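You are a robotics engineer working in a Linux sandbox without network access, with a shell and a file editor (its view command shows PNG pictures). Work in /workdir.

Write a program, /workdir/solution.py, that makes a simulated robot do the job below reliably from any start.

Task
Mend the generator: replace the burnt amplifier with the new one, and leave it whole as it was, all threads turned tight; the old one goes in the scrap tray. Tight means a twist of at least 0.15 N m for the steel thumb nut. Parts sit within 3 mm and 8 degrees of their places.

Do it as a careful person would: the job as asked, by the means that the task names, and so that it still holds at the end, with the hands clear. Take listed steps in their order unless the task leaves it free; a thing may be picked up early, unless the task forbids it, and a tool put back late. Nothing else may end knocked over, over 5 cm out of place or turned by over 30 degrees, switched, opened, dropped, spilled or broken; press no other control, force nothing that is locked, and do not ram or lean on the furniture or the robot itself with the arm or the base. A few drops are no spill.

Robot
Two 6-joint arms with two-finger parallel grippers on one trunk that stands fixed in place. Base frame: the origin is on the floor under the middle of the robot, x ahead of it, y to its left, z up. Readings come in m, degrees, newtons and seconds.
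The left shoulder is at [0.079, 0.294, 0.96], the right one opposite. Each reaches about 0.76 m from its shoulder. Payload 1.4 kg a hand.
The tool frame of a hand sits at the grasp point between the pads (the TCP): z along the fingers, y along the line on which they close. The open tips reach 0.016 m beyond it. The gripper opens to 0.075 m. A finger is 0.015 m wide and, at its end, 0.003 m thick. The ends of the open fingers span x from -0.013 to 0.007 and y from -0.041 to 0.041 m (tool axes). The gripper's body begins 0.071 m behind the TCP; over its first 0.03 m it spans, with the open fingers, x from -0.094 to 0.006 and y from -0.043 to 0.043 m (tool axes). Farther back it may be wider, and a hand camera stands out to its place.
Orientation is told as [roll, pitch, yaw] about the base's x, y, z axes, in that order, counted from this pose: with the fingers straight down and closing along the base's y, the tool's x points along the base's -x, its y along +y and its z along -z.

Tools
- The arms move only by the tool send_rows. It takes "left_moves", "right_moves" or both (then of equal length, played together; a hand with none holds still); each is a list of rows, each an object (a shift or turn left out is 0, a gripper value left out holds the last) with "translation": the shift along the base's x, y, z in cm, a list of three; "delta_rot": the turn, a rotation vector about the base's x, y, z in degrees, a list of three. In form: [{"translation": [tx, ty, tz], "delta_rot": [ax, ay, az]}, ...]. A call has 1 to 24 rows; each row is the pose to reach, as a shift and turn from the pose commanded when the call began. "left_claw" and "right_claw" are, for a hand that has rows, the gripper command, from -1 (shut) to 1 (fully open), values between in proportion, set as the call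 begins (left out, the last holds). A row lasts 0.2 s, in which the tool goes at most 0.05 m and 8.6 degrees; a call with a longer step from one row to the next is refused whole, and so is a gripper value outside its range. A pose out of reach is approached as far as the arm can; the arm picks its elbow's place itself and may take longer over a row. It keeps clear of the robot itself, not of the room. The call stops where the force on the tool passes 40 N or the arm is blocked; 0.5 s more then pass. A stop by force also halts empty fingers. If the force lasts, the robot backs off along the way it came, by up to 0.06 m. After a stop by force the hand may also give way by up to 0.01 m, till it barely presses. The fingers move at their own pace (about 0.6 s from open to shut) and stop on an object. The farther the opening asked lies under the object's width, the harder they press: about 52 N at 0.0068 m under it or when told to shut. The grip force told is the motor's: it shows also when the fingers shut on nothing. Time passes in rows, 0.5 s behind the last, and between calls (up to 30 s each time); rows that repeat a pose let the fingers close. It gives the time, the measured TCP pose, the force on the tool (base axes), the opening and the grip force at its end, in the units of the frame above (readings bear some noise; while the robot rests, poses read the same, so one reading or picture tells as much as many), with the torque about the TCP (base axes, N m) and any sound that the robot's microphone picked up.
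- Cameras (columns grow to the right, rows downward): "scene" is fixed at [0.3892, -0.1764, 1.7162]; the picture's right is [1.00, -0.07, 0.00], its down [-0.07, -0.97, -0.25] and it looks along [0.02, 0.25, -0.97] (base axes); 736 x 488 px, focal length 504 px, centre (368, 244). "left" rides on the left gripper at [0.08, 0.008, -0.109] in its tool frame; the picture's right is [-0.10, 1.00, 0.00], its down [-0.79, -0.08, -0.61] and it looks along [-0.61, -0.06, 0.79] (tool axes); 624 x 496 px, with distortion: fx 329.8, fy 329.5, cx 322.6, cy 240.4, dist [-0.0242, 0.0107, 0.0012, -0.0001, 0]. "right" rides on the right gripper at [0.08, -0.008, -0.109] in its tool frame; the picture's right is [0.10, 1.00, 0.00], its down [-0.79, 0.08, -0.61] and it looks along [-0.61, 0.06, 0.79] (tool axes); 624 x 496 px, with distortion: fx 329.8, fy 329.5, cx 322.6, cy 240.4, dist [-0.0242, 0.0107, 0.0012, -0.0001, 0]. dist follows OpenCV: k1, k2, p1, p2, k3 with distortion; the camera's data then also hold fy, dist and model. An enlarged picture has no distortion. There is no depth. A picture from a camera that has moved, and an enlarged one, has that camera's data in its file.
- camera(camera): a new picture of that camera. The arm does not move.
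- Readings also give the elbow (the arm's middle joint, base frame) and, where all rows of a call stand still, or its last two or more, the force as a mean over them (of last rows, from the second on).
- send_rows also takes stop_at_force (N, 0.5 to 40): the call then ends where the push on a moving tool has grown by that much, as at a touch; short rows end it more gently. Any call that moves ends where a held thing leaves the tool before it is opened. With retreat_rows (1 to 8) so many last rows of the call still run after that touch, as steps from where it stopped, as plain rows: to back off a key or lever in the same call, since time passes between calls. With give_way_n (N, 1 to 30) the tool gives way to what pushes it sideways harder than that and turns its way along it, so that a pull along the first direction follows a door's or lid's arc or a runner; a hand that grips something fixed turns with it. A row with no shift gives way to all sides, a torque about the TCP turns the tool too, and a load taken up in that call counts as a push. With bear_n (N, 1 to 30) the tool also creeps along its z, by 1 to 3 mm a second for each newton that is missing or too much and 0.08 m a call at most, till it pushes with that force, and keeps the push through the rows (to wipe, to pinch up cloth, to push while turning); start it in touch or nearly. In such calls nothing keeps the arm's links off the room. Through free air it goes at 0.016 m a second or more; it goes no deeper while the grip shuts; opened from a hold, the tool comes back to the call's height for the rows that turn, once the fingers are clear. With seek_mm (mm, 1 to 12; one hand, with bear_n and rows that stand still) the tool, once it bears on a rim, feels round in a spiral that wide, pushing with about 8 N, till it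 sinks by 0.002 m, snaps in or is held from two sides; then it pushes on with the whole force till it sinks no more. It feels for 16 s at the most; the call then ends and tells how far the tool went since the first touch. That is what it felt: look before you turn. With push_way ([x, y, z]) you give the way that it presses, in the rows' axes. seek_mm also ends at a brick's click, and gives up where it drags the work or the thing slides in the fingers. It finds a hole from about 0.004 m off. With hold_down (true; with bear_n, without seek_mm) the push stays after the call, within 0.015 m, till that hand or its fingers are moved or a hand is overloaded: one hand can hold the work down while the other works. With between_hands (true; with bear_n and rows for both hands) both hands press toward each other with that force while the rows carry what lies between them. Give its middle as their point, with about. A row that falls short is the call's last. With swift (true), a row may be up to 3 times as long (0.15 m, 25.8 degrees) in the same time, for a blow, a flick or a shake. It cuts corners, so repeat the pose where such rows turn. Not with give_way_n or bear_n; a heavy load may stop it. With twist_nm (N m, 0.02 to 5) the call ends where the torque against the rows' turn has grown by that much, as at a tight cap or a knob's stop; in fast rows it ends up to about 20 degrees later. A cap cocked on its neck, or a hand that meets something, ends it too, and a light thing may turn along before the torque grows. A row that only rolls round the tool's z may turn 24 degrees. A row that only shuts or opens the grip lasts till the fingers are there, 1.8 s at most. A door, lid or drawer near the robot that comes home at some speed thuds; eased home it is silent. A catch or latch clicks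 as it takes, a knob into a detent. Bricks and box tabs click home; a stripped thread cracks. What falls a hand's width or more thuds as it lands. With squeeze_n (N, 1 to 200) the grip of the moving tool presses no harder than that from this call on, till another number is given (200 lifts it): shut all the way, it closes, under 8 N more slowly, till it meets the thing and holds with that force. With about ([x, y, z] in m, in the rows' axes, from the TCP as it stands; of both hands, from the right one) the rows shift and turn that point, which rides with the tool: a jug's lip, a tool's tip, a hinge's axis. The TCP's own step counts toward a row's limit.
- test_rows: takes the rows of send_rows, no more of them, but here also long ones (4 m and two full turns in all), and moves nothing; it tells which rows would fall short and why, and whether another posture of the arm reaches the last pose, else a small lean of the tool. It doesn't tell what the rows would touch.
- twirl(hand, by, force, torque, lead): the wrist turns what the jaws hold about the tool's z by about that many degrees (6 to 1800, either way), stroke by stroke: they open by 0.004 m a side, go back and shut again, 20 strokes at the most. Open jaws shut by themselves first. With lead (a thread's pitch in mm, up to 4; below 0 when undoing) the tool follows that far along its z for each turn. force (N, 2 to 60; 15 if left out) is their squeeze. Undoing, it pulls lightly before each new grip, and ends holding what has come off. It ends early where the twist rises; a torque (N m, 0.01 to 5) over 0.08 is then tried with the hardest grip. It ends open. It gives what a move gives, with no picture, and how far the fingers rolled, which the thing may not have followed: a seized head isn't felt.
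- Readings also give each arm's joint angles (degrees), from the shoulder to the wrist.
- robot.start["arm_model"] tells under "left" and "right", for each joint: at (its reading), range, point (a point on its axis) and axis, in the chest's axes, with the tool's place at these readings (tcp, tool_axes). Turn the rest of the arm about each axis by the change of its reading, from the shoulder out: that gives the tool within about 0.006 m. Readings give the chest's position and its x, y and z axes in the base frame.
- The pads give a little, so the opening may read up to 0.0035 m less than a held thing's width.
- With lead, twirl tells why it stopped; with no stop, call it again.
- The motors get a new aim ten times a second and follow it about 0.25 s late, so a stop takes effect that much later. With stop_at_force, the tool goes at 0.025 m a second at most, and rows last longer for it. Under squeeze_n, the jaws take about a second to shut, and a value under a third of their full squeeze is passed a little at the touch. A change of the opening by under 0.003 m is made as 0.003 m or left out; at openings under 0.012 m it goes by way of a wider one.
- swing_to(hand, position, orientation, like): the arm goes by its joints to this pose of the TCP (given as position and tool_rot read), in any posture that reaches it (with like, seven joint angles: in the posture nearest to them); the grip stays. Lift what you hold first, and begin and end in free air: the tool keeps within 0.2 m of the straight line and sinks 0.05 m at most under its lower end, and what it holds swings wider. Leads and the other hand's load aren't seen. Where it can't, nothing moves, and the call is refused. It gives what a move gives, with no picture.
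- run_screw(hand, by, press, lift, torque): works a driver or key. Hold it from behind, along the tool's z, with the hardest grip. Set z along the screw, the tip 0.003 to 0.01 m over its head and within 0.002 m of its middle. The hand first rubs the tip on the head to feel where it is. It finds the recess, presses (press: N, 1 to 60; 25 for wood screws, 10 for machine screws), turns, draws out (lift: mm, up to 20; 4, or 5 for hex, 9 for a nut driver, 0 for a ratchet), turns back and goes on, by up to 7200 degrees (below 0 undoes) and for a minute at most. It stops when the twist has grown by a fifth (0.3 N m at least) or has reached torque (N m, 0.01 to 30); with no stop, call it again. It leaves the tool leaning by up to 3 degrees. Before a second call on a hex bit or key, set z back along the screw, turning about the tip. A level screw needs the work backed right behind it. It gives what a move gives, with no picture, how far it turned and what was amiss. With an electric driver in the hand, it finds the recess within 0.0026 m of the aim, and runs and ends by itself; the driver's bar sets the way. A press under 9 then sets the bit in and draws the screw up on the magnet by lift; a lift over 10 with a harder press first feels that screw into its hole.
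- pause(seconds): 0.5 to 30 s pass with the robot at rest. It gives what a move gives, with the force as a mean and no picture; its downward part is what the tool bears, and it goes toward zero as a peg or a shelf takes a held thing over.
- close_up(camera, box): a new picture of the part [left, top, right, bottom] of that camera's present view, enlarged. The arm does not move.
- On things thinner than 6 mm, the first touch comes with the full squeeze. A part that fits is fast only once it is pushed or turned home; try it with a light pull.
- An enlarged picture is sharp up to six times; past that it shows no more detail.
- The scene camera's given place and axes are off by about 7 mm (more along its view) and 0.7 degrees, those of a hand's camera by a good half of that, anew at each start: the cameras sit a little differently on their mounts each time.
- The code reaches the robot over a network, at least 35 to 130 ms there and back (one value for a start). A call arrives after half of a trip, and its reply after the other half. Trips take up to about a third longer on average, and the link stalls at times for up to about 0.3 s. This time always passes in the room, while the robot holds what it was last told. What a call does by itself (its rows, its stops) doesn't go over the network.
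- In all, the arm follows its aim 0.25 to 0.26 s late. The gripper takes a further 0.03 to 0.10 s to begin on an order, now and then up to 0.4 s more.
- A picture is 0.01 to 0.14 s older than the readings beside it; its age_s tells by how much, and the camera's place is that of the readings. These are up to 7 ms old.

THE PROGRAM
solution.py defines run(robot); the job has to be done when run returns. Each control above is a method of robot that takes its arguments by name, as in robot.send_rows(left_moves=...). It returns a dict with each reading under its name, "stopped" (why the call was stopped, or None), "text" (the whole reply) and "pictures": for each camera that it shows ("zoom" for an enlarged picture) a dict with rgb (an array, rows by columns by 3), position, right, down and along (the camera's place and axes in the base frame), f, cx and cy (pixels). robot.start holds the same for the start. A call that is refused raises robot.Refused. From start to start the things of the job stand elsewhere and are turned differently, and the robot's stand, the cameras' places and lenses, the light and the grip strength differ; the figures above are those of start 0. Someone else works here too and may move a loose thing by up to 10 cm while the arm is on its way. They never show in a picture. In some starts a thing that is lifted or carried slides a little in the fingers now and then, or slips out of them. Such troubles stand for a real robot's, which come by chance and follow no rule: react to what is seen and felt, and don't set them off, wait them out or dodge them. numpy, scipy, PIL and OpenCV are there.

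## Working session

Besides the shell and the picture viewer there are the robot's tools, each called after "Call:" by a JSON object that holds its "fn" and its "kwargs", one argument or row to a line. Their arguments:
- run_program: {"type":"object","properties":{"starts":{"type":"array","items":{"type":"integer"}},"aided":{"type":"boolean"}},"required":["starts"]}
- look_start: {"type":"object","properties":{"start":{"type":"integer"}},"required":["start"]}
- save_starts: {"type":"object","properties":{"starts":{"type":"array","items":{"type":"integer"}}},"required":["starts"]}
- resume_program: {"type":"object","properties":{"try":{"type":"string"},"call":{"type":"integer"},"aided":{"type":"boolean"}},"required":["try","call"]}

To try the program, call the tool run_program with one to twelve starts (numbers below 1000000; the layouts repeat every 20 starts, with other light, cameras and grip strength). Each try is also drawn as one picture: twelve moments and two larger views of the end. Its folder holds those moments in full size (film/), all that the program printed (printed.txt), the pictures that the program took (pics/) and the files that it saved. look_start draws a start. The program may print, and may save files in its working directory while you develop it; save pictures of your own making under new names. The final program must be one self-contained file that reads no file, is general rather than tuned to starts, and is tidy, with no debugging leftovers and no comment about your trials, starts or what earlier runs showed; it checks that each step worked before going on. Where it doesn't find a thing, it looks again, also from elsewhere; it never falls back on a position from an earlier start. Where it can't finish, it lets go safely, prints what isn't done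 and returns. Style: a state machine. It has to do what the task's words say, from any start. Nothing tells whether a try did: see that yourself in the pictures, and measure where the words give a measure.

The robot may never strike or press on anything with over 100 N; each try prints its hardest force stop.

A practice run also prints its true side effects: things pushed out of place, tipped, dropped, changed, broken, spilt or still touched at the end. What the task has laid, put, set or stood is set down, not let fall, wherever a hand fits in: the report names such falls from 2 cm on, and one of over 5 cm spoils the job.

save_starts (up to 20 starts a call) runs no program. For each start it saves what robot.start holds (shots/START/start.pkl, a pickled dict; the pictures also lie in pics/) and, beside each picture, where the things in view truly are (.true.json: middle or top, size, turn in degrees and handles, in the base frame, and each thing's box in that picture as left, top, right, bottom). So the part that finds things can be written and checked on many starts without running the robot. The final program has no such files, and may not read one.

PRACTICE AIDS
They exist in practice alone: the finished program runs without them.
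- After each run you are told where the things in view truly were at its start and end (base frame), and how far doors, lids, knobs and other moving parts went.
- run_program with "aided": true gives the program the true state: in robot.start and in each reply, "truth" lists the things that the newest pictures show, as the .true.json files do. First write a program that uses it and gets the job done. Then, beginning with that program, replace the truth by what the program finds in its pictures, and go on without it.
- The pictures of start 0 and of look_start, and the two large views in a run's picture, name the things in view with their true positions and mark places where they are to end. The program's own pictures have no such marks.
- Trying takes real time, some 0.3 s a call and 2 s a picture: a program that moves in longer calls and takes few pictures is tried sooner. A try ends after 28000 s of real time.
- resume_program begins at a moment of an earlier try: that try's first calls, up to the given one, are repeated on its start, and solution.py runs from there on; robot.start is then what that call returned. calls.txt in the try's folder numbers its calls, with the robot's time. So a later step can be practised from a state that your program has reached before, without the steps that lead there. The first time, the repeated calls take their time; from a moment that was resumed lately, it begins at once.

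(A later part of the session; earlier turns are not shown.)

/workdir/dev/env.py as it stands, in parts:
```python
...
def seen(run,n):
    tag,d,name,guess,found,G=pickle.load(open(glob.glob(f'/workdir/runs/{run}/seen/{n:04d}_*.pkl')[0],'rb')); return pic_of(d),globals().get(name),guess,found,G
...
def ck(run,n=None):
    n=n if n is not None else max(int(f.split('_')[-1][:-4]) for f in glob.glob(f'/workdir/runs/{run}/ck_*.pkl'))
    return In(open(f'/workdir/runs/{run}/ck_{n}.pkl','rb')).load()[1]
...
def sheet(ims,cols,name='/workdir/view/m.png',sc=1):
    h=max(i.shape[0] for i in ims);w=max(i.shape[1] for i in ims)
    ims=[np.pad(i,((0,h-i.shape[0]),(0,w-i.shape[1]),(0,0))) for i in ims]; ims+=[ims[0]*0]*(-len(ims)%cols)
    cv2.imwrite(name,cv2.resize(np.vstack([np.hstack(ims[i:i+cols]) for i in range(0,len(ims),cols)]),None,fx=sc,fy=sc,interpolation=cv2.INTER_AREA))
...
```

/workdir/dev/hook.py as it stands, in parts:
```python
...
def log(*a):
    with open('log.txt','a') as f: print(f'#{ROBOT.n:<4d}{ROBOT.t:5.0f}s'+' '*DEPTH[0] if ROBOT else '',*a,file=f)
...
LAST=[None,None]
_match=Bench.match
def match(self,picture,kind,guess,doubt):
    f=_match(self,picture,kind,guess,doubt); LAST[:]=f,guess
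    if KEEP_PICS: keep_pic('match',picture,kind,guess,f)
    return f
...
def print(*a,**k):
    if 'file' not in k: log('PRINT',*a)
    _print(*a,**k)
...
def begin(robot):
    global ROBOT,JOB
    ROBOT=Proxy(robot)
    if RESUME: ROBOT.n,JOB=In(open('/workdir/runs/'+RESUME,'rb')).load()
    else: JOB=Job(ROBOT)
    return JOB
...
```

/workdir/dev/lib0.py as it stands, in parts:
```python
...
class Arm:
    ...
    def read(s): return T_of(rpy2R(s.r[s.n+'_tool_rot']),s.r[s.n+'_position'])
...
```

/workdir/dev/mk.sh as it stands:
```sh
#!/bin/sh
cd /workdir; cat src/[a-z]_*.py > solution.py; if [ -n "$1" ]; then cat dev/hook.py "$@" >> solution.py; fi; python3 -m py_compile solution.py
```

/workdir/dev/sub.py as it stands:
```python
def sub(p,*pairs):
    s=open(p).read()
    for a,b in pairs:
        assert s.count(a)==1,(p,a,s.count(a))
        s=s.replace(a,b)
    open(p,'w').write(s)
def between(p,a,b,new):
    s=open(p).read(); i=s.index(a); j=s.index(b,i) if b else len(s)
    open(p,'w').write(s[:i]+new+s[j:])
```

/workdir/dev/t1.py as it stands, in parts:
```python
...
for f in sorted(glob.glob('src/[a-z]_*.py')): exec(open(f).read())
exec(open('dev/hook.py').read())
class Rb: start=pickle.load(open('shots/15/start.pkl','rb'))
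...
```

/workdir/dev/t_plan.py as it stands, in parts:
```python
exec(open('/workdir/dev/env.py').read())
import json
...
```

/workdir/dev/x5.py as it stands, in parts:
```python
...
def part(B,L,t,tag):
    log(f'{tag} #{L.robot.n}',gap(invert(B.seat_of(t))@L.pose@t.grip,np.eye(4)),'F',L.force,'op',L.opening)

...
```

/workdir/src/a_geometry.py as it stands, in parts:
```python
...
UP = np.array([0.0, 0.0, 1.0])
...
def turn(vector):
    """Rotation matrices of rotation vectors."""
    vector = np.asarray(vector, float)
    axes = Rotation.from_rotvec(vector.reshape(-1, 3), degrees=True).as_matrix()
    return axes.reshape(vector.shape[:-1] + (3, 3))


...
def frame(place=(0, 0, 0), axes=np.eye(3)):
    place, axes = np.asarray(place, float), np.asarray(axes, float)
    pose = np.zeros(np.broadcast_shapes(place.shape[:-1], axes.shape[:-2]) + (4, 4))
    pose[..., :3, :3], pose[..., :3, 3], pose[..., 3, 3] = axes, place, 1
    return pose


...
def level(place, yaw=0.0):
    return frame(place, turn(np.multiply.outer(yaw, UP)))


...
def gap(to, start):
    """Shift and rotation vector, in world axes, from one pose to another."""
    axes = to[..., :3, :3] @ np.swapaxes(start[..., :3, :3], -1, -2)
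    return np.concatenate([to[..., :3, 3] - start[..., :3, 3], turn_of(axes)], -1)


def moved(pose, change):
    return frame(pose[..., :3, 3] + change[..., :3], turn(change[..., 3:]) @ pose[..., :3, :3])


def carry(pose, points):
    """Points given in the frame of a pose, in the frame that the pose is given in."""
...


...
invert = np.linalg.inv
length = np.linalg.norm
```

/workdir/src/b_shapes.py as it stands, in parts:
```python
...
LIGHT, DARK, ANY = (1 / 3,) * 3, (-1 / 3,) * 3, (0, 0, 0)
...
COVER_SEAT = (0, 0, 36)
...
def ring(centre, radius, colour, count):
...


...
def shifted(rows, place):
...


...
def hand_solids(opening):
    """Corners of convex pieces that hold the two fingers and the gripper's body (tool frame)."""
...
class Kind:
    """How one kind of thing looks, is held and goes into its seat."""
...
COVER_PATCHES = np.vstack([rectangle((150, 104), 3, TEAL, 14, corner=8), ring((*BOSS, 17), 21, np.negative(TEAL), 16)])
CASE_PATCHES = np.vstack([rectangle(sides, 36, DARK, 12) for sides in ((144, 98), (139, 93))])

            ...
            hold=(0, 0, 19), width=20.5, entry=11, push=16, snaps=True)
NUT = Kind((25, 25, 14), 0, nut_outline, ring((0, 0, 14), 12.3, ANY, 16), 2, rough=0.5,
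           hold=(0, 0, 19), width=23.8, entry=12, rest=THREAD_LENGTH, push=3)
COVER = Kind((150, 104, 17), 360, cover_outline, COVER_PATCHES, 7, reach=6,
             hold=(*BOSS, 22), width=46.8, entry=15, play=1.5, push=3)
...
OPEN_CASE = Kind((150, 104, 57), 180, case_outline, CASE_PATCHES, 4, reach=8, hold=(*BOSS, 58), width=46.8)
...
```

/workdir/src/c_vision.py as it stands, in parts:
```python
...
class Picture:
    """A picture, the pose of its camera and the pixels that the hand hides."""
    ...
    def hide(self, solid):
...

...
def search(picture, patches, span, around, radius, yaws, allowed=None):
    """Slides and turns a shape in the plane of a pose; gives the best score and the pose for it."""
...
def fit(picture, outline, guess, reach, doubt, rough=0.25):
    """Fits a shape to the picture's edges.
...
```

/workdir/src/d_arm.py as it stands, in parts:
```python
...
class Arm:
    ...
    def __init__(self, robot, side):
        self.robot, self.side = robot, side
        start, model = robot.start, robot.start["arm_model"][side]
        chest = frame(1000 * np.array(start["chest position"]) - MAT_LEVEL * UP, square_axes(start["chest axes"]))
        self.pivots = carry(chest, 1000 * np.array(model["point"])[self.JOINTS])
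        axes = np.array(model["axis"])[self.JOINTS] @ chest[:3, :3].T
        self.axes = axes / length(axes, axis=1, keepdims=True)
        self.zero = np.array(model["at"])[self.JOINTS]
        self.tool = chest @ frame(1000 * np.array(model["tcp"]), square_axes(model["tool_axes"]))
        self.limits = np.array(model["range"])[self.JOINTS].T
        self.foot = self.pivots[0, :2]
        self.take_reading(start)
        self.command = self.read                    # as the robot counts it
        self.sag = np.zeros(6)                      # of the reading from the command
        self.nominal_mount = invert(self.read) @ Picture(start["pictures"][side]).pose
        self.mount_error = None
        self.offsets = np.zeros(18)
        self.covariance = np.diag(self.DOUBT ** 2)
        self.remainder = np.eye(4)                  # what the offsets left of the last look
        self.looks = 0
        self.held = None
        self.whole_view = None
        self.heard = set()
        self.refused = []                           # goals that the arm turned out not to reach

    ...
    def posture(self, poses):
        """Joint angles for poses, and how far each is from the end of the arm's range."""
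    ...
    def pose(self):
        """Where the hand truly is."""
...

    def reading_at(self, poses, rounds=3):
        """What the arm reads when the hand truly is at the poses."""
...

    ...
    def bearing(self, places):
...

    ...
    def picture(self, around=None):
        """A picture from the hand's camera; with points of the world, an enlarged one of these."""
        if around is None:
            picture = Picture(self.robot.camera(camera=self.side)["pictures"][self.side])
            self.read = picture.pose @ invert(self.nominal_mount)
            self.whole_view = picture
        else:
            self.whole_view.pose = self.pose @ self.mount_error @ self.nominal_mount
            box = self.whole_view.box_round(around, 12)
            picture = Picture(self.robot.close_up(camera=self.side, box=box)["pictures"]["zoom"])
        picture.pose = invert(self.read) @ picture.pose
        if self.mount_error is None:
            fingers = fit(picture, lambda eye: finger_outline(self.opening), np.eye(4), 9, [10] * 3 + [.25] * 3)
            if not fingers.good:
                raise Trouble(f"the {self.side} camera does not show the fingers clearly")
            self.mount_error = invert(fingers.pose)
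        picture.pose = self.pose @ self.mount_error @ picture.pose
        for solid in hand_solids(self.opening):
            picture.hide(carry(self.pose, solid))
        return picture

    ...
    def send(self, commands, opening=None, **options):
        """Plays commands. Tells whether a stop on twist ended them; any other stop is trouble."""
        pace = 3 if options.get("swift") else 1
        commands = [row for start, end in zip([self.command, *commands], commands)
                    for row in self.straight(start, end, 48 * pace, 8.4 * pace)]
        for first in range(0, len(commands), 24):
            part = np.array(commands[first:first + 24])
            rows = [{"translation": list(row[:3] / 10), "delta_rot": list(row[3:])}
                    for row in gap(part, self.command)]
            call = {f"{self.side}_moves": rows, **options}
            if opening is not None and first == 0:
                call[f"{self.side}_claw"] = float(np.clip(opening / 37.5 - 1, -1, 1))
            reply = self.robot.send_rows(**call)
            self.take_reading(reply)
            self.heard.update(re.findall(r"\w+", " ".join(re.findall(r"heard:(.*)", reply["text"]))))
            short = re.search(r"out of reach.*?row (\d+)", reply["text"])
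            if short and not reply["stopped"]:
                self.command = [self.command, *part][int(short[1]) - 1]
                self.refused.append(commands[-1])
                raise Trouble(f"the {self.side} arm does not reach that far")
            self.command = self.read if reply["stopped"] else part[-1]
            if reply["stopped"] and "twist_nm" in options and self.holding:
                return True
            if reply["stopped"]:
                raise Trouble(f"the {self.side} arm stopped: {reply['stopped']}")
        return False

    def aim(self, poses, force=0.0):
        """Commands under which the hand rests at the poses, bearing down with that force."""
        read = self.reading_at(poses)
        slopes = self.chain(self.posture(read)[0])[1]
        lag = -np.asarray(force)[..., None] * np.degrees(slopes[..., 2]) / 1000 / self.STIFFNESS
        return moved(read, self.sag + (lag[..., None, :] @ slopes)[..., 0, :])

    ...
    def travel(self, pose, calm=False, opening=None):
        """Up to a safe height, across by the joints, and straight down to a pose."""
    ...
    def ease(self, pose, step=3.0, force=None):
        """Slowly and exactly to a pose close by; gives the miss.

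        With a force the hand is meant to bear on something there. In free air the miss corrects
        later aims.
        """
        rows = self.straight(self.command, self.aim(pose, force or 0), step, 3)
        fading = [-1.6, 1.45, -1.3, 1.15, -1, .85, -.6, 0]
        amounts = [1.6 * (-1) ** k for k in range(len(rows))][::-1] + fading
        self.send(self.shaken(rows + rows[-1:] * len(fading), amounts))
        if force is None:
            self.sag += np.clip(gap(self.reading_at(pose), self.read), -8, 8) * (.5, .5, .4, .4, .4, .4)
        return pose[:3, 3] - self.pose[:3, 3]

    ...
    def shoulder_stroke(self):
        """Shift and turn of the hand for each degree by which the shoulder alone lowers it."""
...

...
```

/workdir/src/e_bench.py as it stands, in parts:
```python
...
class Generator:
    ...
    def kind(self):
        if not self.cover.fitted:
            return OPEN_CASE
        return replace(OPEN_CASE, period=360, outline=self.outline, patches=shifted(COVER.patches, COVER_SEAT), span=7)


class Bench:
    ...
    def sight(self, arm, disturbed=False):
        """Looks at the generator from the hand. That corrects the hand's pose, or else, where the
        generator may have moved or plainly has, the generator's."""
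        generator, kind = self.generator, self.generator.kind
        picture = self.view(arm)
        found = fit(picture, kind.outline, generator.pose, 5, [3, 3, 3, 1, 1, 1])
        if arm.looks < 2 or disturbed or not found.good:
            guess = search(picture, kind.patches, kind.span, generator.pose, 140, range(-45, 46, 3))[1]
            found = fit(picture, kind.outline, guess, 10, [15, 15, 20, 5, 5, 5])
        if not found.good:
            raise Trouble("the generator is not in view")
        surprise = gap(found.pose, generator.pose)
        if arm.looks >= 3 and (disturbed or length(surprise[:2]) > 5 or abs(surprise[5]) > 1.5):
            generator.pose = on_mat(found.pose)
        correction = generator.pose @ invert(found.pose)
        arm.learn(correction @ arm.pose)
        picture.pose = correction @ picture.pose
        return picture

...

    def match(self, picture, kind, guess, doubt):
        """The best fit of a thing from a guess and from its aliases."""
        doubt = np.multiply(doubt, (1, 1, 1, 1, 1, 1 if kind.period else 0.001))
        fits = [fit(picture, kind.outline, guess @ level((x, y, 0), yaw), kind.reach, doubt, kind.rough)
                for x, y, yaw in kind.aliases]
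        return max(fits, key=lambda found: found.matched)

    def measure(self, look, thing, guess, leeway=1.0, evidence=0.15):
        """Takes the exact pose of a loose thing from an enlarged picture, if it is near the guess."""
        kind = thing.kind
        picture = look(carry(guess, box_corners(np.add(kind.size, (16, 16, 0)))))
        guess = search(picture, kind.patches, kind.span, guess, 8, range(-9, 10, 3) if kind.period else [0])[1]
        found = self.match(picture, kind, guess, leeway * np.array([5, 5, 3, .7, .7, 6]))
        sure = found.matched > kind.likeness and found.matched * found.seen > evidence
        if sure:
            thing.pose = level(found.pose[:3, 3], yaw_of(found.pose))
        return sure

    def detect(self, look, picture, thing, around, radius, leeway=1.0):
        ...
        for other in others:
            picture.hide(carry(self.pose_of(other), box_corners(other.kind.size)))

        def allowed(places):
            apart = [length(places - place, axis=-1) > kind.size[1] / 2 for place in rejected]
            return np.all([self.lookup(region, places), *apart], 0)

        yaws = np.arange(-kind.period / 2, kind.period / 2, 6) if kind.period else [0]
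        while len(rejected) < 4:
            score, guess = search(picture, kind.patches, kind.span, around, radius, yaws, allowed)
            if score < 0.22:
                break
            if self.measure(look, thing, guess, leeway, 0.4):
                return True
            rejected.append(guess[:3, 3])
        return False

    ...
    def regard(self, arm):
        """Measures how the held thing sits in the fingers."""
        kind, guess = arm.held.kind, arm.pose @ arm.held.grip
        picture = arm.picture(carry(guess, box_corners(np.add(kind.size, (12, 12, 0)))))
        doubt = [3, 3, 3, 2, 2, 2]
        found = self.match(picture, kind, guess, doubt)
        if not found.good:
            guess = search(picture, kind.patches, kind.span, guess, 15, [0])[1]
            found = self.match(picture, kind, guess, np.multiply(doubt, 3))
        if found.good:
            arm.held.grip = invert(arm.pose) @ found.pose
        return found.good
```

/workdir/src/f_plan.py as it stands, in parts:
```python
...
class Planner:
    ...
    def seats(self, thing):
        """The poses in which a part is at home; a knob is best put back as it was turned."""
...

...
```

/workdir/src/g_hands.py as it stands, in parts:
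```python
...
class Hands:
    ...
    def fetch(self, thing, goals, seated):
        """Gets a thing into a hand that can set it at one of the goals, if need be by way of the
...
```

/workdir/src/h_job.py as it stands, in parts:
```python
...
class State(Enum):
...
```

```bash
cd /workdir && grep -A2 "seek" runs/016_start15/log.txt | cut -c1-170 | head -50; sed -n 60,82p dev/x5.py | cut -c1-200
```

```text
seek (1.5, 0, 0) 18s #62 [ 7.09 -0.61 -0.79  0.17 -0.36  0.1 ] F [-2.5  2.8  7.2] op 23.0
  after #64 [ 6.51  1.09  0.03  0.07 -0.5   0.25] F [-1.8  2.5  7.5] op 23.0
  up #65 [ 4.94 -0.97  1.23  0.18 -0.45  0.04] F [ 2.4 -1.7  2.6] op 23.0
--
seek (-1.5, 1, 0) 19s #78 [ 5.77  2.25 -0.82 -0.68 -1.81  0.14] F [-1.5 -3.1  5.4] op 23.0
  after #80 [ 5.37  1.47  0.45 -0.69 -1.71  0.04] F [-1.  -2.6  6.3] op 23.0
  up #81 [ 3.79  4.05  1.78  0.26 -0.93 -0.08] F [ 1.  -2.1  1.2] op 23.0
--
seek (0, 2, 0) 18s #94 [12.71  3.21 -0.43 -0.44 -0.77  0.08] F [-0.9 -0.4 -0.1] op 23.0
  after #96 [12.97  3.73  0.08 -0.22 -0.87  0.03] F [ 1.  -0.2  0. ] op 23.0
  up #97 [-0.24  0.16 12.94  0.1  -0.02  0.01] F [ 0.1 -0.6 -0.1] op 23.0
        dev_seek(B,L,t,6.4,[(1.5,0,0),(-1.5,1,0),(0,2,0)],5)
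        dev_tap(B,L,t,6.4,[(.8,0,0),(-.8,0,0),(0,1,0),(0,0,0)],True)
        for f in (6,16,20):
            L.ease(B.seat_of(t)@invert(t.grip),4,f); part(B,L,t,f'push {f}')
        L.ease(B.seat_of(t)@invert(t.grip),8,0); L.grip(42); L.held=None; t.fitted=True
        t=B.cover; t.pose=G@level((-207,22,0)); dev_take(B,L,t,hand_down(t.kind.hold),68)
        dev_over(B,L,t,15); dev_tap(B,L,t,15,[(2,0,0),(0,1.2,0),(0,0,0)],True)
        L.ease(B.seat_of(t)@invert(t.grip),2,3); part(B,L,t,'down'); L.grip(68); L.held=None; t.fitted=True
        L.go(raised(L.pose,40)); B.sight(L); log(tru(robot,'generator cover',G),tru(robot,'generator case',G))
        for i in (0,1):
            L.travel(G@hand_down(np.add(NUT_SEATS[i],(0,0,35)),0),True,40); B.sight(L); P.append(('stud',L.picture(carry(B.seat_of(B.nuts[i]),box_corners((20,20,14)))),L.pose))
        for t,c,offs in zip(B.knobs,((-116,-79,0),(-170,-79,0)),([(2,0,0),(0,1.3,0),(0,0,0)],[(0,0,0)])):
            t.pose=G@level(c); dev_take(B,L,t,hand_down(t.kind.hold,20),38); shot('knob held',L.pose@t.grip,(34,34,17))
            dev_over(B,L,t,11)
            if len(offs)==1: dev_seek(B,L,t,11,[(2,1.5,0)],4)
            dev_tap(B,L,t,11,offs,True)
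            for f in (2,6,10,15):
                L.ease(B.seat_of(t)@invert(t.grip),4,f); part(B,L,t,f'push {f}')
            L.ease(B.seat_of(t)@invert(t.grip),8,0); L.grip(38); L.held=None; t.fitted=True
            L.go(raised(L.pose,25)); B.sight(L); P.append(('knob seated',L.picture(carry(B.seat_of(t),box_corners((30,30,17)))),L.pose)); log(tru(robot,'ribbed knob',G))
    except Trouble as e: log('TROUBLE',e)
    finally:
        keep('pics.pkl',[(n,p.__dict__,T) for n,p,T in P]); keep('rec.pkl',REC); keep('arm.pkl',{k:v for k,v in L.__dict__.items() if k not in('robot','whole_view','held')})
```

```bash
cd /workdir && cp -r src old/src_029 && ls runs/029_start41/pics | grep png | head -24 | tr '\n' ' '; cat > /tmp/a.py <<'E'
exec(open('/workdir/dev/env.py').read())
fs=sorted(glob.glob('/workdir/runs/029_start41/pics/0[0-3]*_right.png'))[1:13]
ims=[]
for f in fs:
    im=cv2.imread(f); cv2.putText(im,f[-13:],(4,30),0,1,(0,255,255),2); ims.append(im)
sheet(ims,4,sc=.55)
E
python3 /tmp/a.py
```

```text
000_left.png 000_right.png 000_scene.png 001_scene.png 002_zoom.png 006_right.png 008_right.png 011_right.png 013_right.png 016_right.png 018_right.png 021_right.png 023_right.png 026_right.png 028_right.png 031_right.png 033_right.png 036_right.png 038_right.png 041_right.png 046_left.png 049_left.png 051_left.png 054_left.png 
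```

View /workdir/view/m.png

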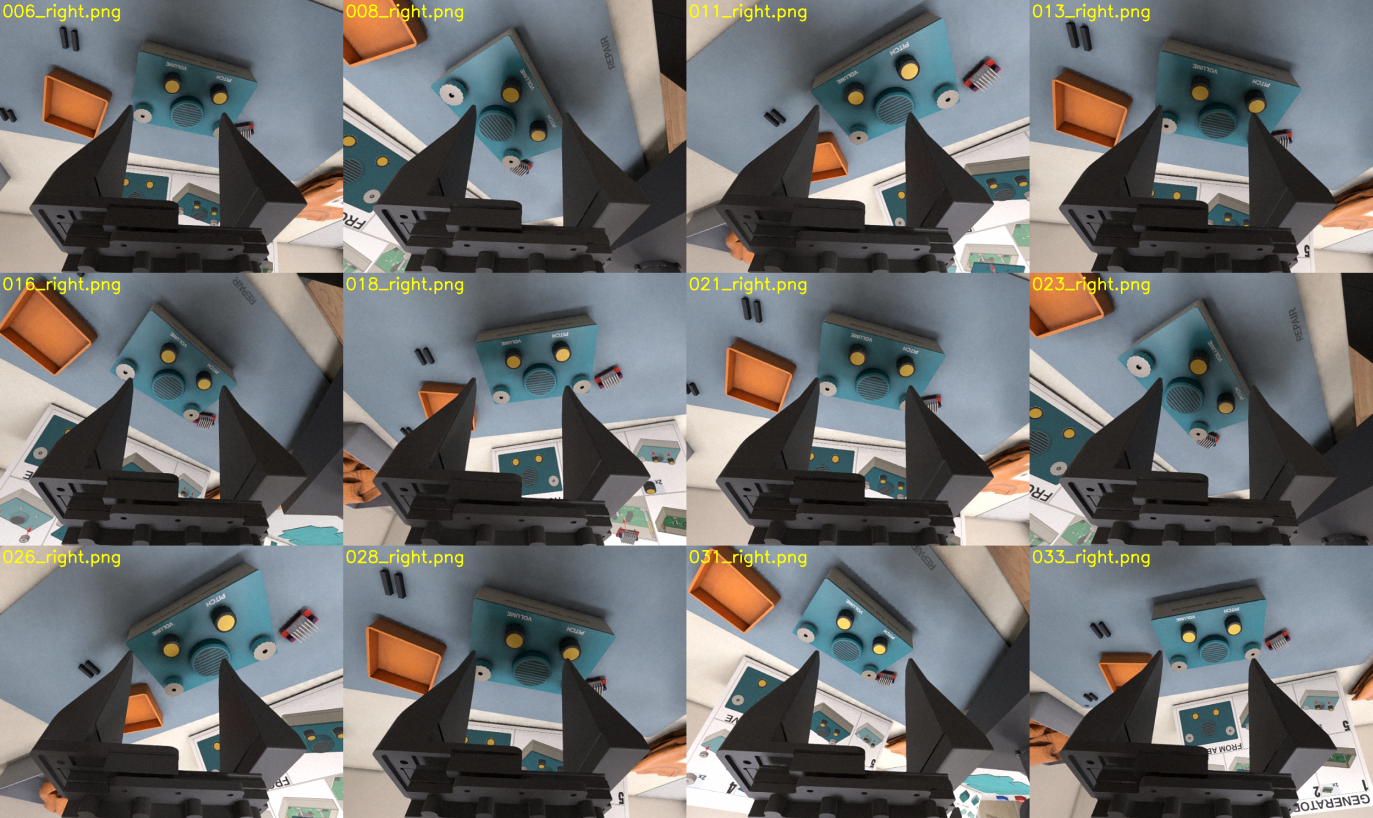

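```bash
cd /workdir && ls old && cat > /tmp/e.py <<'E'
exec(open('dev/sub.py').read())
# ---- arm
sub('src/d_arm.py',
('''        self.nominal_mount = invert(self.read) @ Picture(start["pictures"][side]).pose
        self.mount_error = None
''','''        self.mount = invert(self.read) @ Picture(start["pictures"][side]).pose
        self.mount_checked = False
'''),
('''            picture = Picture(self.robot.camera(camera=self.side)["pictures"][self.side])
            self.read = picture.pose @ invert(self.nominal_mount)
            self.whole_view = picture
        else:
            self.whole_view.pose = self.pose @ self.mount_error @ self.nominal_mount
''','''            picture = self.whole_view = Picture(self.robot.camera(camera=self.side)["pictures"][self.side])
        else:
            self.whole_view.pose = self.pose @ self.mount
'''),
('''        picture.pose = invert(self.read) @ picture.pose
        if self.mount_error is None:
''','''        if not self.mount_checked:
            picture.pose = self.mount
'''),
('''            self.mount_error = invert(fingers.pose)
        picture.pose = self.pose @ self.mount_error @ picture.pose
''','''            self.mount, self.mount_checked = invert(fingers.pose) @ self.mount, True
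        picture.pose = self.pose @ self.mount
'''),
('''        commands = [row for start, end in zip([self.command, *commands], commands)
''','''        commands = self.relieved(np.array(commands))
        commands = [row for start, end in zip([self.command, *commands], commands)
'''),
('''    def aim(self, poses, force=0.0):
''','''    def relieved(self, commands):
        """The commands, leant outwards where the wrist could not bend far enough for them."""
        leans = np.arange(0, 30, 0.5)
        for k in np.flatnonzero(self.posture(commands)[1] < 0):
            axis = turn(self.bearing(commands[k, :3, 3]) * UP) @ (0, -1, 0)
            trials = moved(commands[k], np.outer(leans, (0, 0, 0, *axis)))
            commands[k] = trials[(self.posture(trials)[1] > 0).argmax()]
        return commands

    def aim(self, poses, force=0.0):
'''),
('''np.clip(gap(self.reading_at(pose), self.read), -8, 8) * (.5, .5, .4, .4, .4, .4)''',
 '''np.clip(gap(self.command, self.read) - self.sag, -8, 8) * (.5, .5, .4, .4, .4, .4)'''))
# ---- bench
sub('src/e_bench.py',
('''        return replace(OPEN_CASE, period=360, outline=self.outline, patches=shifted(COVER.patches, COVER_SEAT), span=7)
''','''        patches = [shifted(part.kind.patches, part.seat) for part in self.parts if part.fitted and part.kind is not NUT]
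        return replace(OPEN_CASE, period=360, outline=self.outline, patches=np.vstack(patches), span=7)
'''),
('''            guess = search(picture, kind.patches, kind.span, generator.pose, 140, range(-45, 46, 3))[1]
            found = fit(picture, kind.outline, guess, 10, [15, 15, 20, 5, 5, 5])
''','''            found = self.match(picture, kind, generator.pose, [15, 15, 15, 5, 5, 5], 140, range(-45, 46, 3))
'''),
('''        guess = search(picture, kind.patches, kind.span, guess, 8, range(-9, 10, 3) if kind.period else [0])[1]
        found = self.match(picture, kind, guess, leeway * np.array([5, 5, 3, .7, .7, 6]))
''','''        found = self.match(picture, kind, guess, leeway * np.array([5, 5, 3, .7, .7, 6]), 8, range(-9, 10, 3))
'''),
('''            guess = search(picture, kind.patches, kind.span, guess, 15, [0])[1]
            found = self.match(picture, kind, guess, np.multiply(doubt, 3))
''','''            found = self.match(picture, kind, guess, np.multiply(doubt, (3, 3, 1, 3, 3, 3)), 15)
'''))
between('src/e_bench.py','    def match(self','    def measure(self','''    def match(self, picture, kind, guess, doubt, radius=0, yaws=(0,)):
        """The best fit of a thing from a guess; with a radius, also from searches round the guess,
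        there and nearer to and farther from the camera."""
        doubt = np.multiply(doubt, (1, 1, 1, 1, 1, 1 if kind.period else 0.001))
        sight, fits = picture.pose[:3, 3] - guess[:3, 3], []
        for nearer in (None, 0, -1, 1, -2, 2) if radius else (None,):
            start = guess
            if nearer is not None:
                plane = frame(nearer * doubt[2] * sight / length(sight)) @ guess
                start = search(picture, kind.patches, kind.span, plane, radius, yaws if kind.period else (0,))[1]
            fits += [fit(picture, kind.outline, start @ level((x, y, 0), yaw), kind.reach, doubt, kind.rough)
                     for x, y, yaw in kind.aliases]
            best = max(fits, key=lambda found: found.matched * found.seen ** 0.3)
            if best.good and best.matched > 0.85:
                break
        return best

''')
sub('dev/hook.py',('''def match(self,picture,kind,guess,doubt):
    f=_match(self,picture,kind,guess,doubt); LAST[:]=f,guess
    if KEEP_PICS: keep''','''def match(self,picture,kind,guess,doubt,*a):
    f=_match(self,picture,kind,guess,doubt,*a); LAST[:]=f,guess
    if KEEP_PICS: keep'''))
E
cat dev/sub.py; grep -c mount_checked src/d_arm.py
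```

```text
src_028
src_029
src_1
def sub(p,*pairs):
    s=open(p).read()
    for a,b in pairs:
        assert s.count(a)==1,(p,a,s.count(a))
        s=s.replace(a,b)
    open(p,'w').write(s)
def between(p,a,b,new):
    s=open(p).read(); i=s.index(a); j=s.index(b,i) if b else len(s)
    open(p,'w').write(s[:i]+new+s[j:])
0
```

```bash
cd /workdir && python3 /tmp/e.py && cat > dev/t_first.py <<'E'
exec(open('/workdir/dev/env.py').read())
import json
def load(f):
    d=json.load(open(f[:-4]+'.json')); d['rgb']=cv2.imread(f)[...,::-1]; return Picture(d)
for run in sys.argv[1:]:
    ns=sorted(int(f.split('_')[-1][:-4]) for f in glob.glob(f'/workdir/runs/{run}/ck_*.pkl'))
    n=next(n for n in ns if ck(run,n).state is not State.SURVEY)
    J=ck(run,n); b=J.bench; G=b.generator.pose; kind=b.generator.kind; out=[]
    # scene: rank of the true place
    p=load(f'/workdir/runs/{run}/pics/001_scene.png')
    s,g=search(p,kind.patches,kind.span,level(b.MIDDLE),400,np.arange(-180,180,6))
    out.append(f'scene {s:.2f} d{length((g-G)[:2,3]):.0f} |')
    for a in b.arms:
        fs=[f for f in sorted(glob.glob(f'/workdir/runs/{run}/pics/*_{a.side}.png'))[1:4]]
        for f in fs:
            p=load(f); hand=p.pose@invert(a.nominal_mount)
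            for solid in hand_solids(70): p.hide(carry(hand,solid))
            t=time.process_time(); r=b.match(p,kind,G,[15,15,15,5,5,5],140,range(-45,46,3))
            out.append(f'{a.side[0]} {r.matched:.2f}/{r.seen:.1f} {time.process_time()-t:.1f}s')
    print(run,*out)
E
python3 dev/t_first.py $(ls runs | grep ^029)
```

```text
029_start40 scene 0.61 d283 | l 1.00/0.4 0.0s l 0.97/1.0 0.1s l 0.97/1.0 0.1s r 0.93/0.8 0.1s r 0.94/0.9 0.1s r 0.95/1.0 0.1s
029_start41 scene 0.77 d11 | l 0.97/1.0 0.1s l 0.97/1.0 0.0s l 0.96/0.8 0.1s r 0.95/0.7 0.4s r 0.95/0.9 0.4s r 0.92/1.0 0.3s
029_start42 scene 0.64 d266 | l 0.99/0.7 0.0s l 0.97/1.0 0.0s l 0.98/1.0 0.0s r 0.95/0.9 0.1s r 0.96/1.0 0.1s r 0.93/1.0 0.1s
029_start43 scene 0.62 d292 | l 0.96/1.0 0.1s l 0.90/0.9 0.1s l 0.97/0.8 0.1s r 0.94/1.0 0.1s r 0.94/1.0 0.0s r 0.94/1.0 0.1s
029_start44 scene 0.59 d293 | l 0.97/1.0 0.0s l 0.97/0.9 0.1s l 0.98/0.9 0.0s r 0.93/0.9 0.1s r 0.95/1.0 0.1s r 0.94/1.0 0.1s
029_start45 scene 0.74 d3 | l 0.97/1.0 0.1s l 0.96/1.0 0.1s l 0.98/0.8 0.1s r 0.97/0.8 0.1s r 0.98/1.0 0.0s r 0.97/1.0 0.0s
029_start46 scene 0.55 d4 | l 0.98/1.0 0.1s l 0.97/1.0 0.1s l 0.98/0.9 0.1s r 0.96/0.9 0.1s r 0.95/1.0 0.1s r 0.95/1.0 0.1s
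029_start47 scene 0.56 d293 | l 0.95/1.0 0.0s l 0.97/1.0 0.1s l 0.98/0.9 0.1s r 0.89/1.0 0.1s r 0.95/1.0 0.1s r 0.93/1.0 0.1s
029_start48 scene 0.62 d271 | l 0.96/0.7 0.1s l 0.95/1.0 0.1s l 0.98/0.8 0.1s r 0.93/1.0 0.1s r 0.94/1.0 0.3s r 0.92/1.0 0.1s
029_start49 scene 0.58 d15 | l 0.98/1.0 0.1s l 0.97/1.0 0.1s l 0.97/0.9 0.1s r 0.93/0.9 0.2s r 0.97/0.9 0.2s r 0.96/1.0 0.1s
029_start50 scene 0.55 d318 | l 1.00/0.2 0.6s l 0.98/1.0 0.3s l 1.00/0.2 0.5s r 0.94/0.2 0.5s r 0.84/0.6 0.6s r 0.89/0.3 0.1s
029_start51 scene 0.68 d292 | l 0.96/0.8 0.0s l 0.96/1.0 0.0s l 0.98/0.9 0.0s r 0.93/1.0 0.1s r 0.94/1.0 0.1s r 0.93/1.0 0.1s
```

```bash
cd /workdir && cat > dev/t_scene.py <<'E'
exec(open('/workdir/dev/env.py').read())
import json
def load(f):
    d=json.load(open(f[:-4]+'.json')); d['rgb']=cv2.imread(f)[...,::-1]; return Picture(d)
J=ck('029_start50',0); b=J.bench; kind=b.generator.kind
for run in sys.argv[1:]:
    ns=sorted(int(f.split('_')[-1][:-4]) for f in glob.glob(f'/workdir/runs/{run}/ck_*.pkl'))
    G=ck(run,next(n for n in ns if ck(run,n).state is not State.SURVEY)).bench.generator.pose
    p=load(f'/workdir/runs/{run}/pics/001_scene.png'); rej=[]; out=[]
    for k in range(4):
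        allowed=lambda places:np.all([np.ones(places.shape[:2],bool)]+[length(places-r,axis=-1)>52 for r in rej],0)
        s,g=search(p,kind.patches,kind.span,level(b.MIDDLE),400,np.arange(-180,180,6),allowed); rej.append(g[:3,3])
        r=b.match(p,kind,g,2*np.array([5,5,3,.7,.7,6]),8,range(-9,10,3))
        out.append(f'{s:.2f} d{length((g-G)[:2,3]):.0f} m{r.matched:.2f} |')
    print(run,*out)
print('zooms of 50')
for n in (2,3,4,5,9,10,11,12,15,16,17,18,21,22,27,28,29,30,33,34,35):
    p,k,g,f,G=seen('029_start50',n); lee=2 if n<6 or n in(21,22) else 7
    r=b.match(p,kind,g,lee*np.array([5,5,3,.7,.7,6]),8,range(-9,10,3)); print(n,f'{r.matched:.2f}/{r.seen:.2f}',r.pose[:3,3].round(),end='; ')
for n in (361,370,386):
    p,k,g,f,G=seen('029_start51',n); r=b.match(p,k,g@frame((0,0,0)),np.array([5,5,3,.7,.7,6]),8,range(-9,10,3)); print('\nnut',n,f'{r.matched:.2f}',(r.pose-g)[:3,3],end='')
E
python3 dev/t_scene.py $(ls runs | grep ^029)
```

```text
029_start40 0.61 d283 m0.41 | 0.43 d240 m0.17 | 0.34 d246 m0.23 | 0.32 d25 m0.68 |
029_start41 0.77 d11 m0.94 | 0.46 d66 m0.39 | 0.44 d252 m0.21 | 0.43 d288 m0.25 |
029_start42 0.64 d266 m0.38 | 0.38 d214 m0.21 | 0.38 d11 m0.73 | 0.34 d244 m0.28 |
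029_start43 0.62 d292 m0.35 | 0.56 d1 m0.98 | 0.40 d55 m0.26 | 0.36 d249 m0.19 |
029_start44 0.59 d293 m0.32 | 0.50 d4 m0.91 | 0.44 d247 m0.17 | 0.37 d274 m0.19 |
029_start45 0.74 d3 m0.95 | 0.49 d305 m0.26 | 0.42 d52 m0.30 | 0.41 d55 m0.26 |
029_start46 0.55 d4 m0.93 | 0.53 d229 m0.43 | 0.41 d178 m0.19 | 0.34 d58 m0.30 |
029_start47 0.56 d293 m0.36 | 0.46 d8 m0.98 | 0.37 d52 m0.26 | 0.35 d301 m0.27 |
029_start48 0.62 d271 m0.34 | 0.45 d23 m0.96 | 0.44 d223 m0.22 | 0.36 d233 m0.21 |
029_start49 0.58 d15 m0.81 | 0.40 d224 m0.33 | 0.39 d240 m0.32 | 0.34 d353 m0.36 |
029_start50 0.55 d318 m0.35 | 0.48 d31 m0.95 | 0.36 d309 m0.25 | 0.36 d271 m0.17 |
029_start51 0.68 d292 m0.40 | 0.45 d6 m0.98 | 0.40 d242 m0.17 | 0.36 d262 m0.20 |
zooms of 50
2 0.18/1.00 [712.  84.  -2.]; 3 0.11/1.00 [657. 151.  -7.]; 4 0.17/1.00 [651. 243.  -8.]; 5 0.13/1.00 [ 554. -114.    7.]; 9 0.85/0.54 [402.  -9.  13.]; 10 0.18/1.00 [350. -47. -20.]; 11 0.37/0.39 [426. -30.  25.]; 12 0.10/0.93 [334.  25. -20.]; 15 0.88/1.00 [420.  12.  14.]; 16 0.19/0.69 [487. -91. -31.]; 17 0.28/1.00 [376.  56.  12.]; 18 0.14/1.00 [348.  88.  14.]; 21 0.18/1.00 [709.  83.   2.]; 22 0.13/1.00 [172. 437.   1.]; 27 0.87/0.23 [413.  23.   4.]; 28 0.18/0.79 [331. -32.  26.]; 29 0.20/0.68 [ 654. -104.  -19.]; 30 0.10/0.74 [ 550. -141.  -35.]; 33 0.74/0.52 [426.   9.  -0.]; 34 0.47/0.54 [474.  -7. -22.]; 35 0.17/0.70 [395. -91.   0.]; 
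nut 361 0.45 [ 1.3  5.4 -5.7]
nut 370 0.45 [ 1.4  1.7 -5.6]
nut 386 0.42 [ 0.9  5.4 -5.7]
```

```bash
cd /workdir && cat > /tmp/e.py <<'E'
exec(open('dev/sub.py').read())
sub('src/b_shapes.py',('''NUT = Kind((25, 25, 14), 0, nut_outline, ring((0, 0, 14), 12.3, ANY, 16), 2, rough=0.5,
''','''NUT = Kind((25, 25, 14), 0, nut_outline, NUT_PATCHES, 2, rough=0.5,
'''),
('''CASE_PATCHES =''','''NUT_PATCHES = np.vstack([ring((0, 0, 14), 12.3, ANY, 16), ring((0, 0, 14), 2.8, DARK, 6)])
CASE_PATCHES ='''))
sub('src/e_bench.py',('while len(rejected) < 4:','while len(rejected) < 5:'))
E
python3 /tmp/e.py; cat > /tmp/a.py <<'E'
exec(open('/workdir/dev/env.py').read())
J=ck('029_start50',0); b=J.bench
for n in (361,370,386):
    p,k,g,f,G=seen('029_start51',n); g0=frame((1.7,4.7,.8))@f
    for gg in (g0,g,frame((-4,3,0))@g0):
        r=b.match(p,k,gg,np.array([5,5,3,.7,.7,6]),8,range(-9,10,3)); print('nut',n,f'{r.matched:.2f}',(r.pose-g0)[:3,3],end=' ')
    print()
for n in (231,233):
    p,k,g,f,G=seen('029_start46',n); g0=frame((3.5,.1,-2.7))@f if n==233 else g
    r=b.match(p,k,g0,np.array([5,5,3,.7,.7,6]),8,range(-9,10,3)); print('amp',n,f'{r.matched:.2f}',(r.pose-g0)[:3,3])
E
python3 /tmp/a.py
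```

```text
nut 361 0.87 [-0.2 -0.2 -0.2] nut 361 0.87 [-0.2 -0.2 -0.2] nut 361 0.87 [-0.2 -0.1 -0.3] 
nut 370 0.87 [-0.3 -0.6  0.4] nut 370 0.87 [-0.3 -0.8  0.7] nut 370 0.87 [-0.2 -0.5  0.4] 
nut 386 0.79 [-0.3 -0.5  0.1] nut 386 0.79 [-0.3 -0.5  0.2] nut 386 0.79 [-0.3 -0.5  0.2] 
amp 231 0.99 [0.5 1.4 0. ]
amp 233 0.98 [-0.3  0.4 -0.3]
```

```bash
cd /workdir && cat > dev/z4.py <<'E'
RESUME='029_start42/ck_197.pkl'
def run(robot):
    J=begin(robot); bench=b=J.bench; H=J.hands; thing=b.new; kind=thing.kind
    for a in b.arms: a.mount=a.mount_error@a.nominal_mount; a.mount_checked=True
    arm,seat=H.fetch(thing,H.planner.seats(thing),seated=True); seat=invert(G())@seat
    hand_at=lambda h,o=(0,0): G()@frame((*o,h))@seat@invert(thing.grip)
    place=lambda pose:(invert(G())@pose@thing.grip)[:3,3]-thing.seat
    tilt=lambda:(invert(G())@arm.pose@thing.grip)[:2,2]*57.3
    arm.travel(hand_at(kind.entry+10),calm=True)
    rng=np.random.default_rng(1); rec=[]
    for k in range(30):
        aim=rng.uniform(-1,1,2)*(k>3)
        bench.sight(arm); LOG=log; globals()['log']=lambda *a:None; bench.regard(arm); dip=arm.shoulder_stroke(); ls=[]
        for i in range(3):
            arm.ease(moved(hand_at(kind.entry,aim),3.5*dip/dip[2])); bench.sight(arm)
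            now,later=place(arm.pose),place(moved(arm.pose,dip)); land=now+(now[2]-kind.entry)/(now[2]-later[2])*(later-now)
            ls.append((*(land[:2]-aim),now[2]-kind.entry))
            if length(land[:2]-aim)<.7 and .7<now[2]-kind.entry<7: break
        arm.send(moved(arm.command,np.outer((.5,1,1.5,1.5,2,2.5,2.5),dip))); F1=arm.force; bench.sight(arm); p1=place(arm.pose)
        arm.ease(hand_at(kind.entry-4,aim),2,5); F2=arm.force; bench.sight(arm); p2=place(arm.pose); t2=tilt()
        arm.ease(hand_at(kind.entry+6),4,-1); globals()['log']=LOG
        log(f'n{i+1} land',land[:2],f'h{now[2]-kind.entry:.1f} dip',p1,f'F{F1[2]:.0f} ease',p2,f'F{F2[2]:.0f}',t2)
        rec.append((aim,ls,land,p1,p2,F1,F2)); pickle.dump(rec,open('rec.pkl','wb'))
E
dev/mk.sh dev/z4.py; sed -n 195,199p runs/029_start42/calls.txt
```

```text
195 449.4 s close_up
196 449.8 s camera
197 450.0 s close_up
198 454.7 s send_rows
199 458.9 s send_rows
```

Call:
{"fn": "resume_program", "kwargs": {
  "try": "029_start42",
  "call": 197
}}

```text
start 42: the program ran to its end; ended at 939 s after 338 calls; force stops 0; side effects: tg amp is still touched; picture: runs/032_start42/film.png
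truly, at the start (base frame, m): generator cover middle [0.336, 0.088, 0.79], turned -45.0 degrees; amplifier middle [0.431, -0.111, 0.756], turned 12.0 degrees; steel thumb nut middle [0.315, 0.149, 0.792], turned -45.0 degrees; steel thumb nut middle [0.397, 0.067, 0.792], turned -45.0 degrees; ribbed knob middle [0.295, 0.09, 0.794], turned -45.0 degrees; ribbed knob middle [0.337, 0.047, 0.794], turned -45.0 degrees; scrap tray top [0.488, 0.024, 0.75], turned 19.0 degrees; generator leaflet middle [0.487, 0.379, 0.873], turned -43.0 degrees; generator case middle [0.336, 0.088, 0.771], turned -45.0 degrees; repair work board middle [0.35, 0.103, 0.747], turned -45.0 degrees; scrap tray middle [0.488, 0.024, 0.758], turned -161.0 degrees; folded club t-shirt middle [0.161, 0.567, 0.771], turned -44.0 degrees; folded club t-shirt middle [0.164, 0.576, 0.75], turned -46.0 degrees
truly, at the end (base frame, m): generator cover middle [0.282, 0.239, 0.754], turned 14.0 degrees; amplifier middle [0.347, 0.099, 0.783], turned 134.0 degrees; steel thumb nut middle [0.432, 0.137, 0.753], turned 42.0 degrees; steel thumb nut middle [0.498, 0.121, 0.753], turned 85.0 degrees; ribbed knob middle [0.384, 0.168, 0.754], turned -46.0 degrees; ribbed knob middle [0.339, -0.036, 0.754], turned -14.0 degrees; burnt amplifier middle [0.488, 0.026, 0.76], turned 79.0 degrees; scrap tray top [0.488, 0.024, 0.75], turned 19.0 degrees; generator case middle [0.335, 0.087, 0.771], turned -46.0 degrees; repair work board middle [0.35, 0.102, 0.747], turned -45.0 degrees; scrap tray middle [0.488, 0.024, 0.758], turned -161.0 degrees; folded club t-shirt middle [0.161, 0.567, 0.771], turned -44.0 degrees; folded club t-shirt middle [0.164, 0.576, 0.75], turned -46.0 degrees; generator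 leaflet middle [0.487, 0.379, 0.873], turned -43.0 degrees
```

```bash
cd /workdir; ls runs | tail -1; cut -c13- runs/$(ls runs | tail -1)/log.txt | cut -c1-150
```

```text
032_start42
take new amplifier .
 taking: right yaw-0 lean0
 inspect R new amplifier
  measure: new amplifier True m=0.93 s=1.00 G[208.1 -75.9  -0.8  -0.4   0.1  57.2] d[-1.4  0.9 -0.8]
 taking: right yaw-0 lean0
 measure: new amplifier True m=0.96 s=1.00 G[207.3 -75.7  -1.8  -0.2  -0.3  57. ] d[-0.5  0.7 -1. ]
 measure: new amplifier True m=0.96 s=1.00 G[207.6 -76.6  -1.9  -0.5  -0.2  56.9] d[-0.4 -0.8 -0.1]
 shut_on: hand[207.5 -76.1  24.4] y57 l0 F[-2.4 -1.2  0. ] Mz0.00 op23.0
n1 land [-0.1  0.6] h2.4 dip [0.2 1.2 6.8] F4 ease [0.2 1.2 6.8] F7 [-0.2 -0.2]
n2 land [0.4 0.3] h1.5 dip [0.2 0.6 6.2] F4 ease [0.2 0.3 5.3] F6 [-0.3 -0.1]
n1 land [-0.5  0.3] h3.3 dip [0.2 0.4 6.2] F3 ease [0.2 0.3 5.2] F5 [-0.2 -0.2]
n1 land [0.4 0.5] h1.5 dip [0.3 1.2 6.9] F4 ease [0.2 1.2 6.8] F4 [-0.2 -0.3]
n2 land [ 0.3 -0.8] h3.6 dip [ 0.2 -0.   6.6] F4 ease [0.2 0.1 5.2] F5 [-0.4 -0.3]
n2 land [0.1 0.4] h1.9 dip [0.2 1.2 6.8] F3 ease [0.2 1.2 6.8] F5 [-0.1 -0.2]
n3 land [-0.2  0.8] h6.5 dip [0.2 1.2 6.9] F2 ease [0.2 1.3 6.9] F7 [-0.3 -0.2]
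n1 land [-0.8  0.2] h3.5 dip [0.2 0.4 6.1] F3 ease [0.2 0.3 5.1] F7 [-0.2 -0.1]
n3 land [-1.  -0.3] h2.3 dip [ 0.2 -0.6  6.6] F4 ease [ 0.2 -0.   5.3] F6 [-0.5 -0.2]
n3 land [-0.7 -0.7] h2.4 dip [0.2 0.2 6.5] F2 ease [0.2 0.3 5.3] F5 [-0.3 -0.2]
n2 land [ 0.4 -0.7] h4.4 dip [ 0.2 -0.3  6.6] F3 ease [ 0.2 -0.1  5.2] F8 [-0.1 -0.2]
n3 land [-0.6  0.8] h2.3 dip [0.2 1.4 6.9] F4 ease [0.2 1.5 6.8] F5 [-0.1 -0.3]
n1 land [0.8 1.1] h4.7 dip [0.2 1.4 6.9] F3 ease [0.2 1.4 6.8] F5 [-0.1 -0.3]
n1 land [ 0.1 -0.5] h2.6 dip [0.2 0.3 6.5] F3 ease [0.2 0.3 5.3] F6 [-0.  -0.2]
n3 land [-0.3  1.5] h1.6 dip [-0.4  1.9  6.9] F4 ease [-0.4  2.   6.8] F7 [-0.1 -0.1]
n3 land [ 0.2 -0.3] h4.2 dip [ 0.2 -0.3  6.6] F4 ease [0.2 0.  5.2] F8 [-0.1 -0.1]
n1 land [0.5 0.4] h6.5 dip [0.2 1.6 6.9] F3 ease [0.2 1.6 6.8] F5 [-0.1 -0.4]
n2 land [0.5 0.5] h1.8 dip [0.2 1.3 6.9] F3 ease [0.2 1.4 6.8] F7 [-0.1 -0.1]
n3 land [-0.8  0.1] h2.3 dip [0.2 0.4 6.7] F2 ease [0.2 0.3 5.5] F6 [-0.2  0. ]
n1 land [-0.8 -1. ] h5.7 dip [ 0.2 -0.4  6.7] F2 ease [ 0.2 -0.1  5.2] F6 [ 0.1 -0. ]
n3 land [-0.2  0.1] h2.0 dip [-0.4  1.8  6.9] F3 ease [-0.4  1.8  6.8] F6 [-0.1 -0.2]
n1 land [ 0.5 -0.5] h6.8 dip [0.2 0.6 6.6] F3 ease [0.2 0.3 5.3] F4 [-0.  -0.3]
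n2 land [ 0.3 -0.1] h4.3 dip [0.2 0.7 6.6] F3 ease [0.2 0.3 5.4] F5 [ 0.1 -0.1]
n3 land [-0.2  0.3] h3.6 dip [0.2 1.5 6.8] F5 ease [0.2 1.4 6.8] F6 [-0.1 -0.3]
n1 land [-0.9  0.9] h3.8 dip [0.2 1.2 6.9] F5 ease [0.2 1.2 6.8] F5 [-0.2 -0.1]
n2 land [ 0.5 -0.1] h4.5 dip [0.2 0.6 6.6] F3 ease [0.2 0.3 5.3] F6 [-0.  0.]
n2 land [-0.5  0.7] h1.6 dip [0.2 1.6 6.9] F5 ease [0.2 1.7 6.9] F7 [-0.6 -0.3]
n1 land [-0.7 -1. ] h3.3 dip [0.2 0.  6.5] F3 ease [0.2 0.1 5. ] F4 [-0.4 -0.4]
n2 land [1.  0.3] h1.8 dip [0.2 1.2 6.9] F4 ease [0.2 1.3 6.8] F5 [-0.1 -0.2]
n2 land [ 0.4 -0. ] h1.3 dip [0.2 0.5 6.2] F3 ease [0.2 0.3 5.2] F5 [-0.  -0.1]
```

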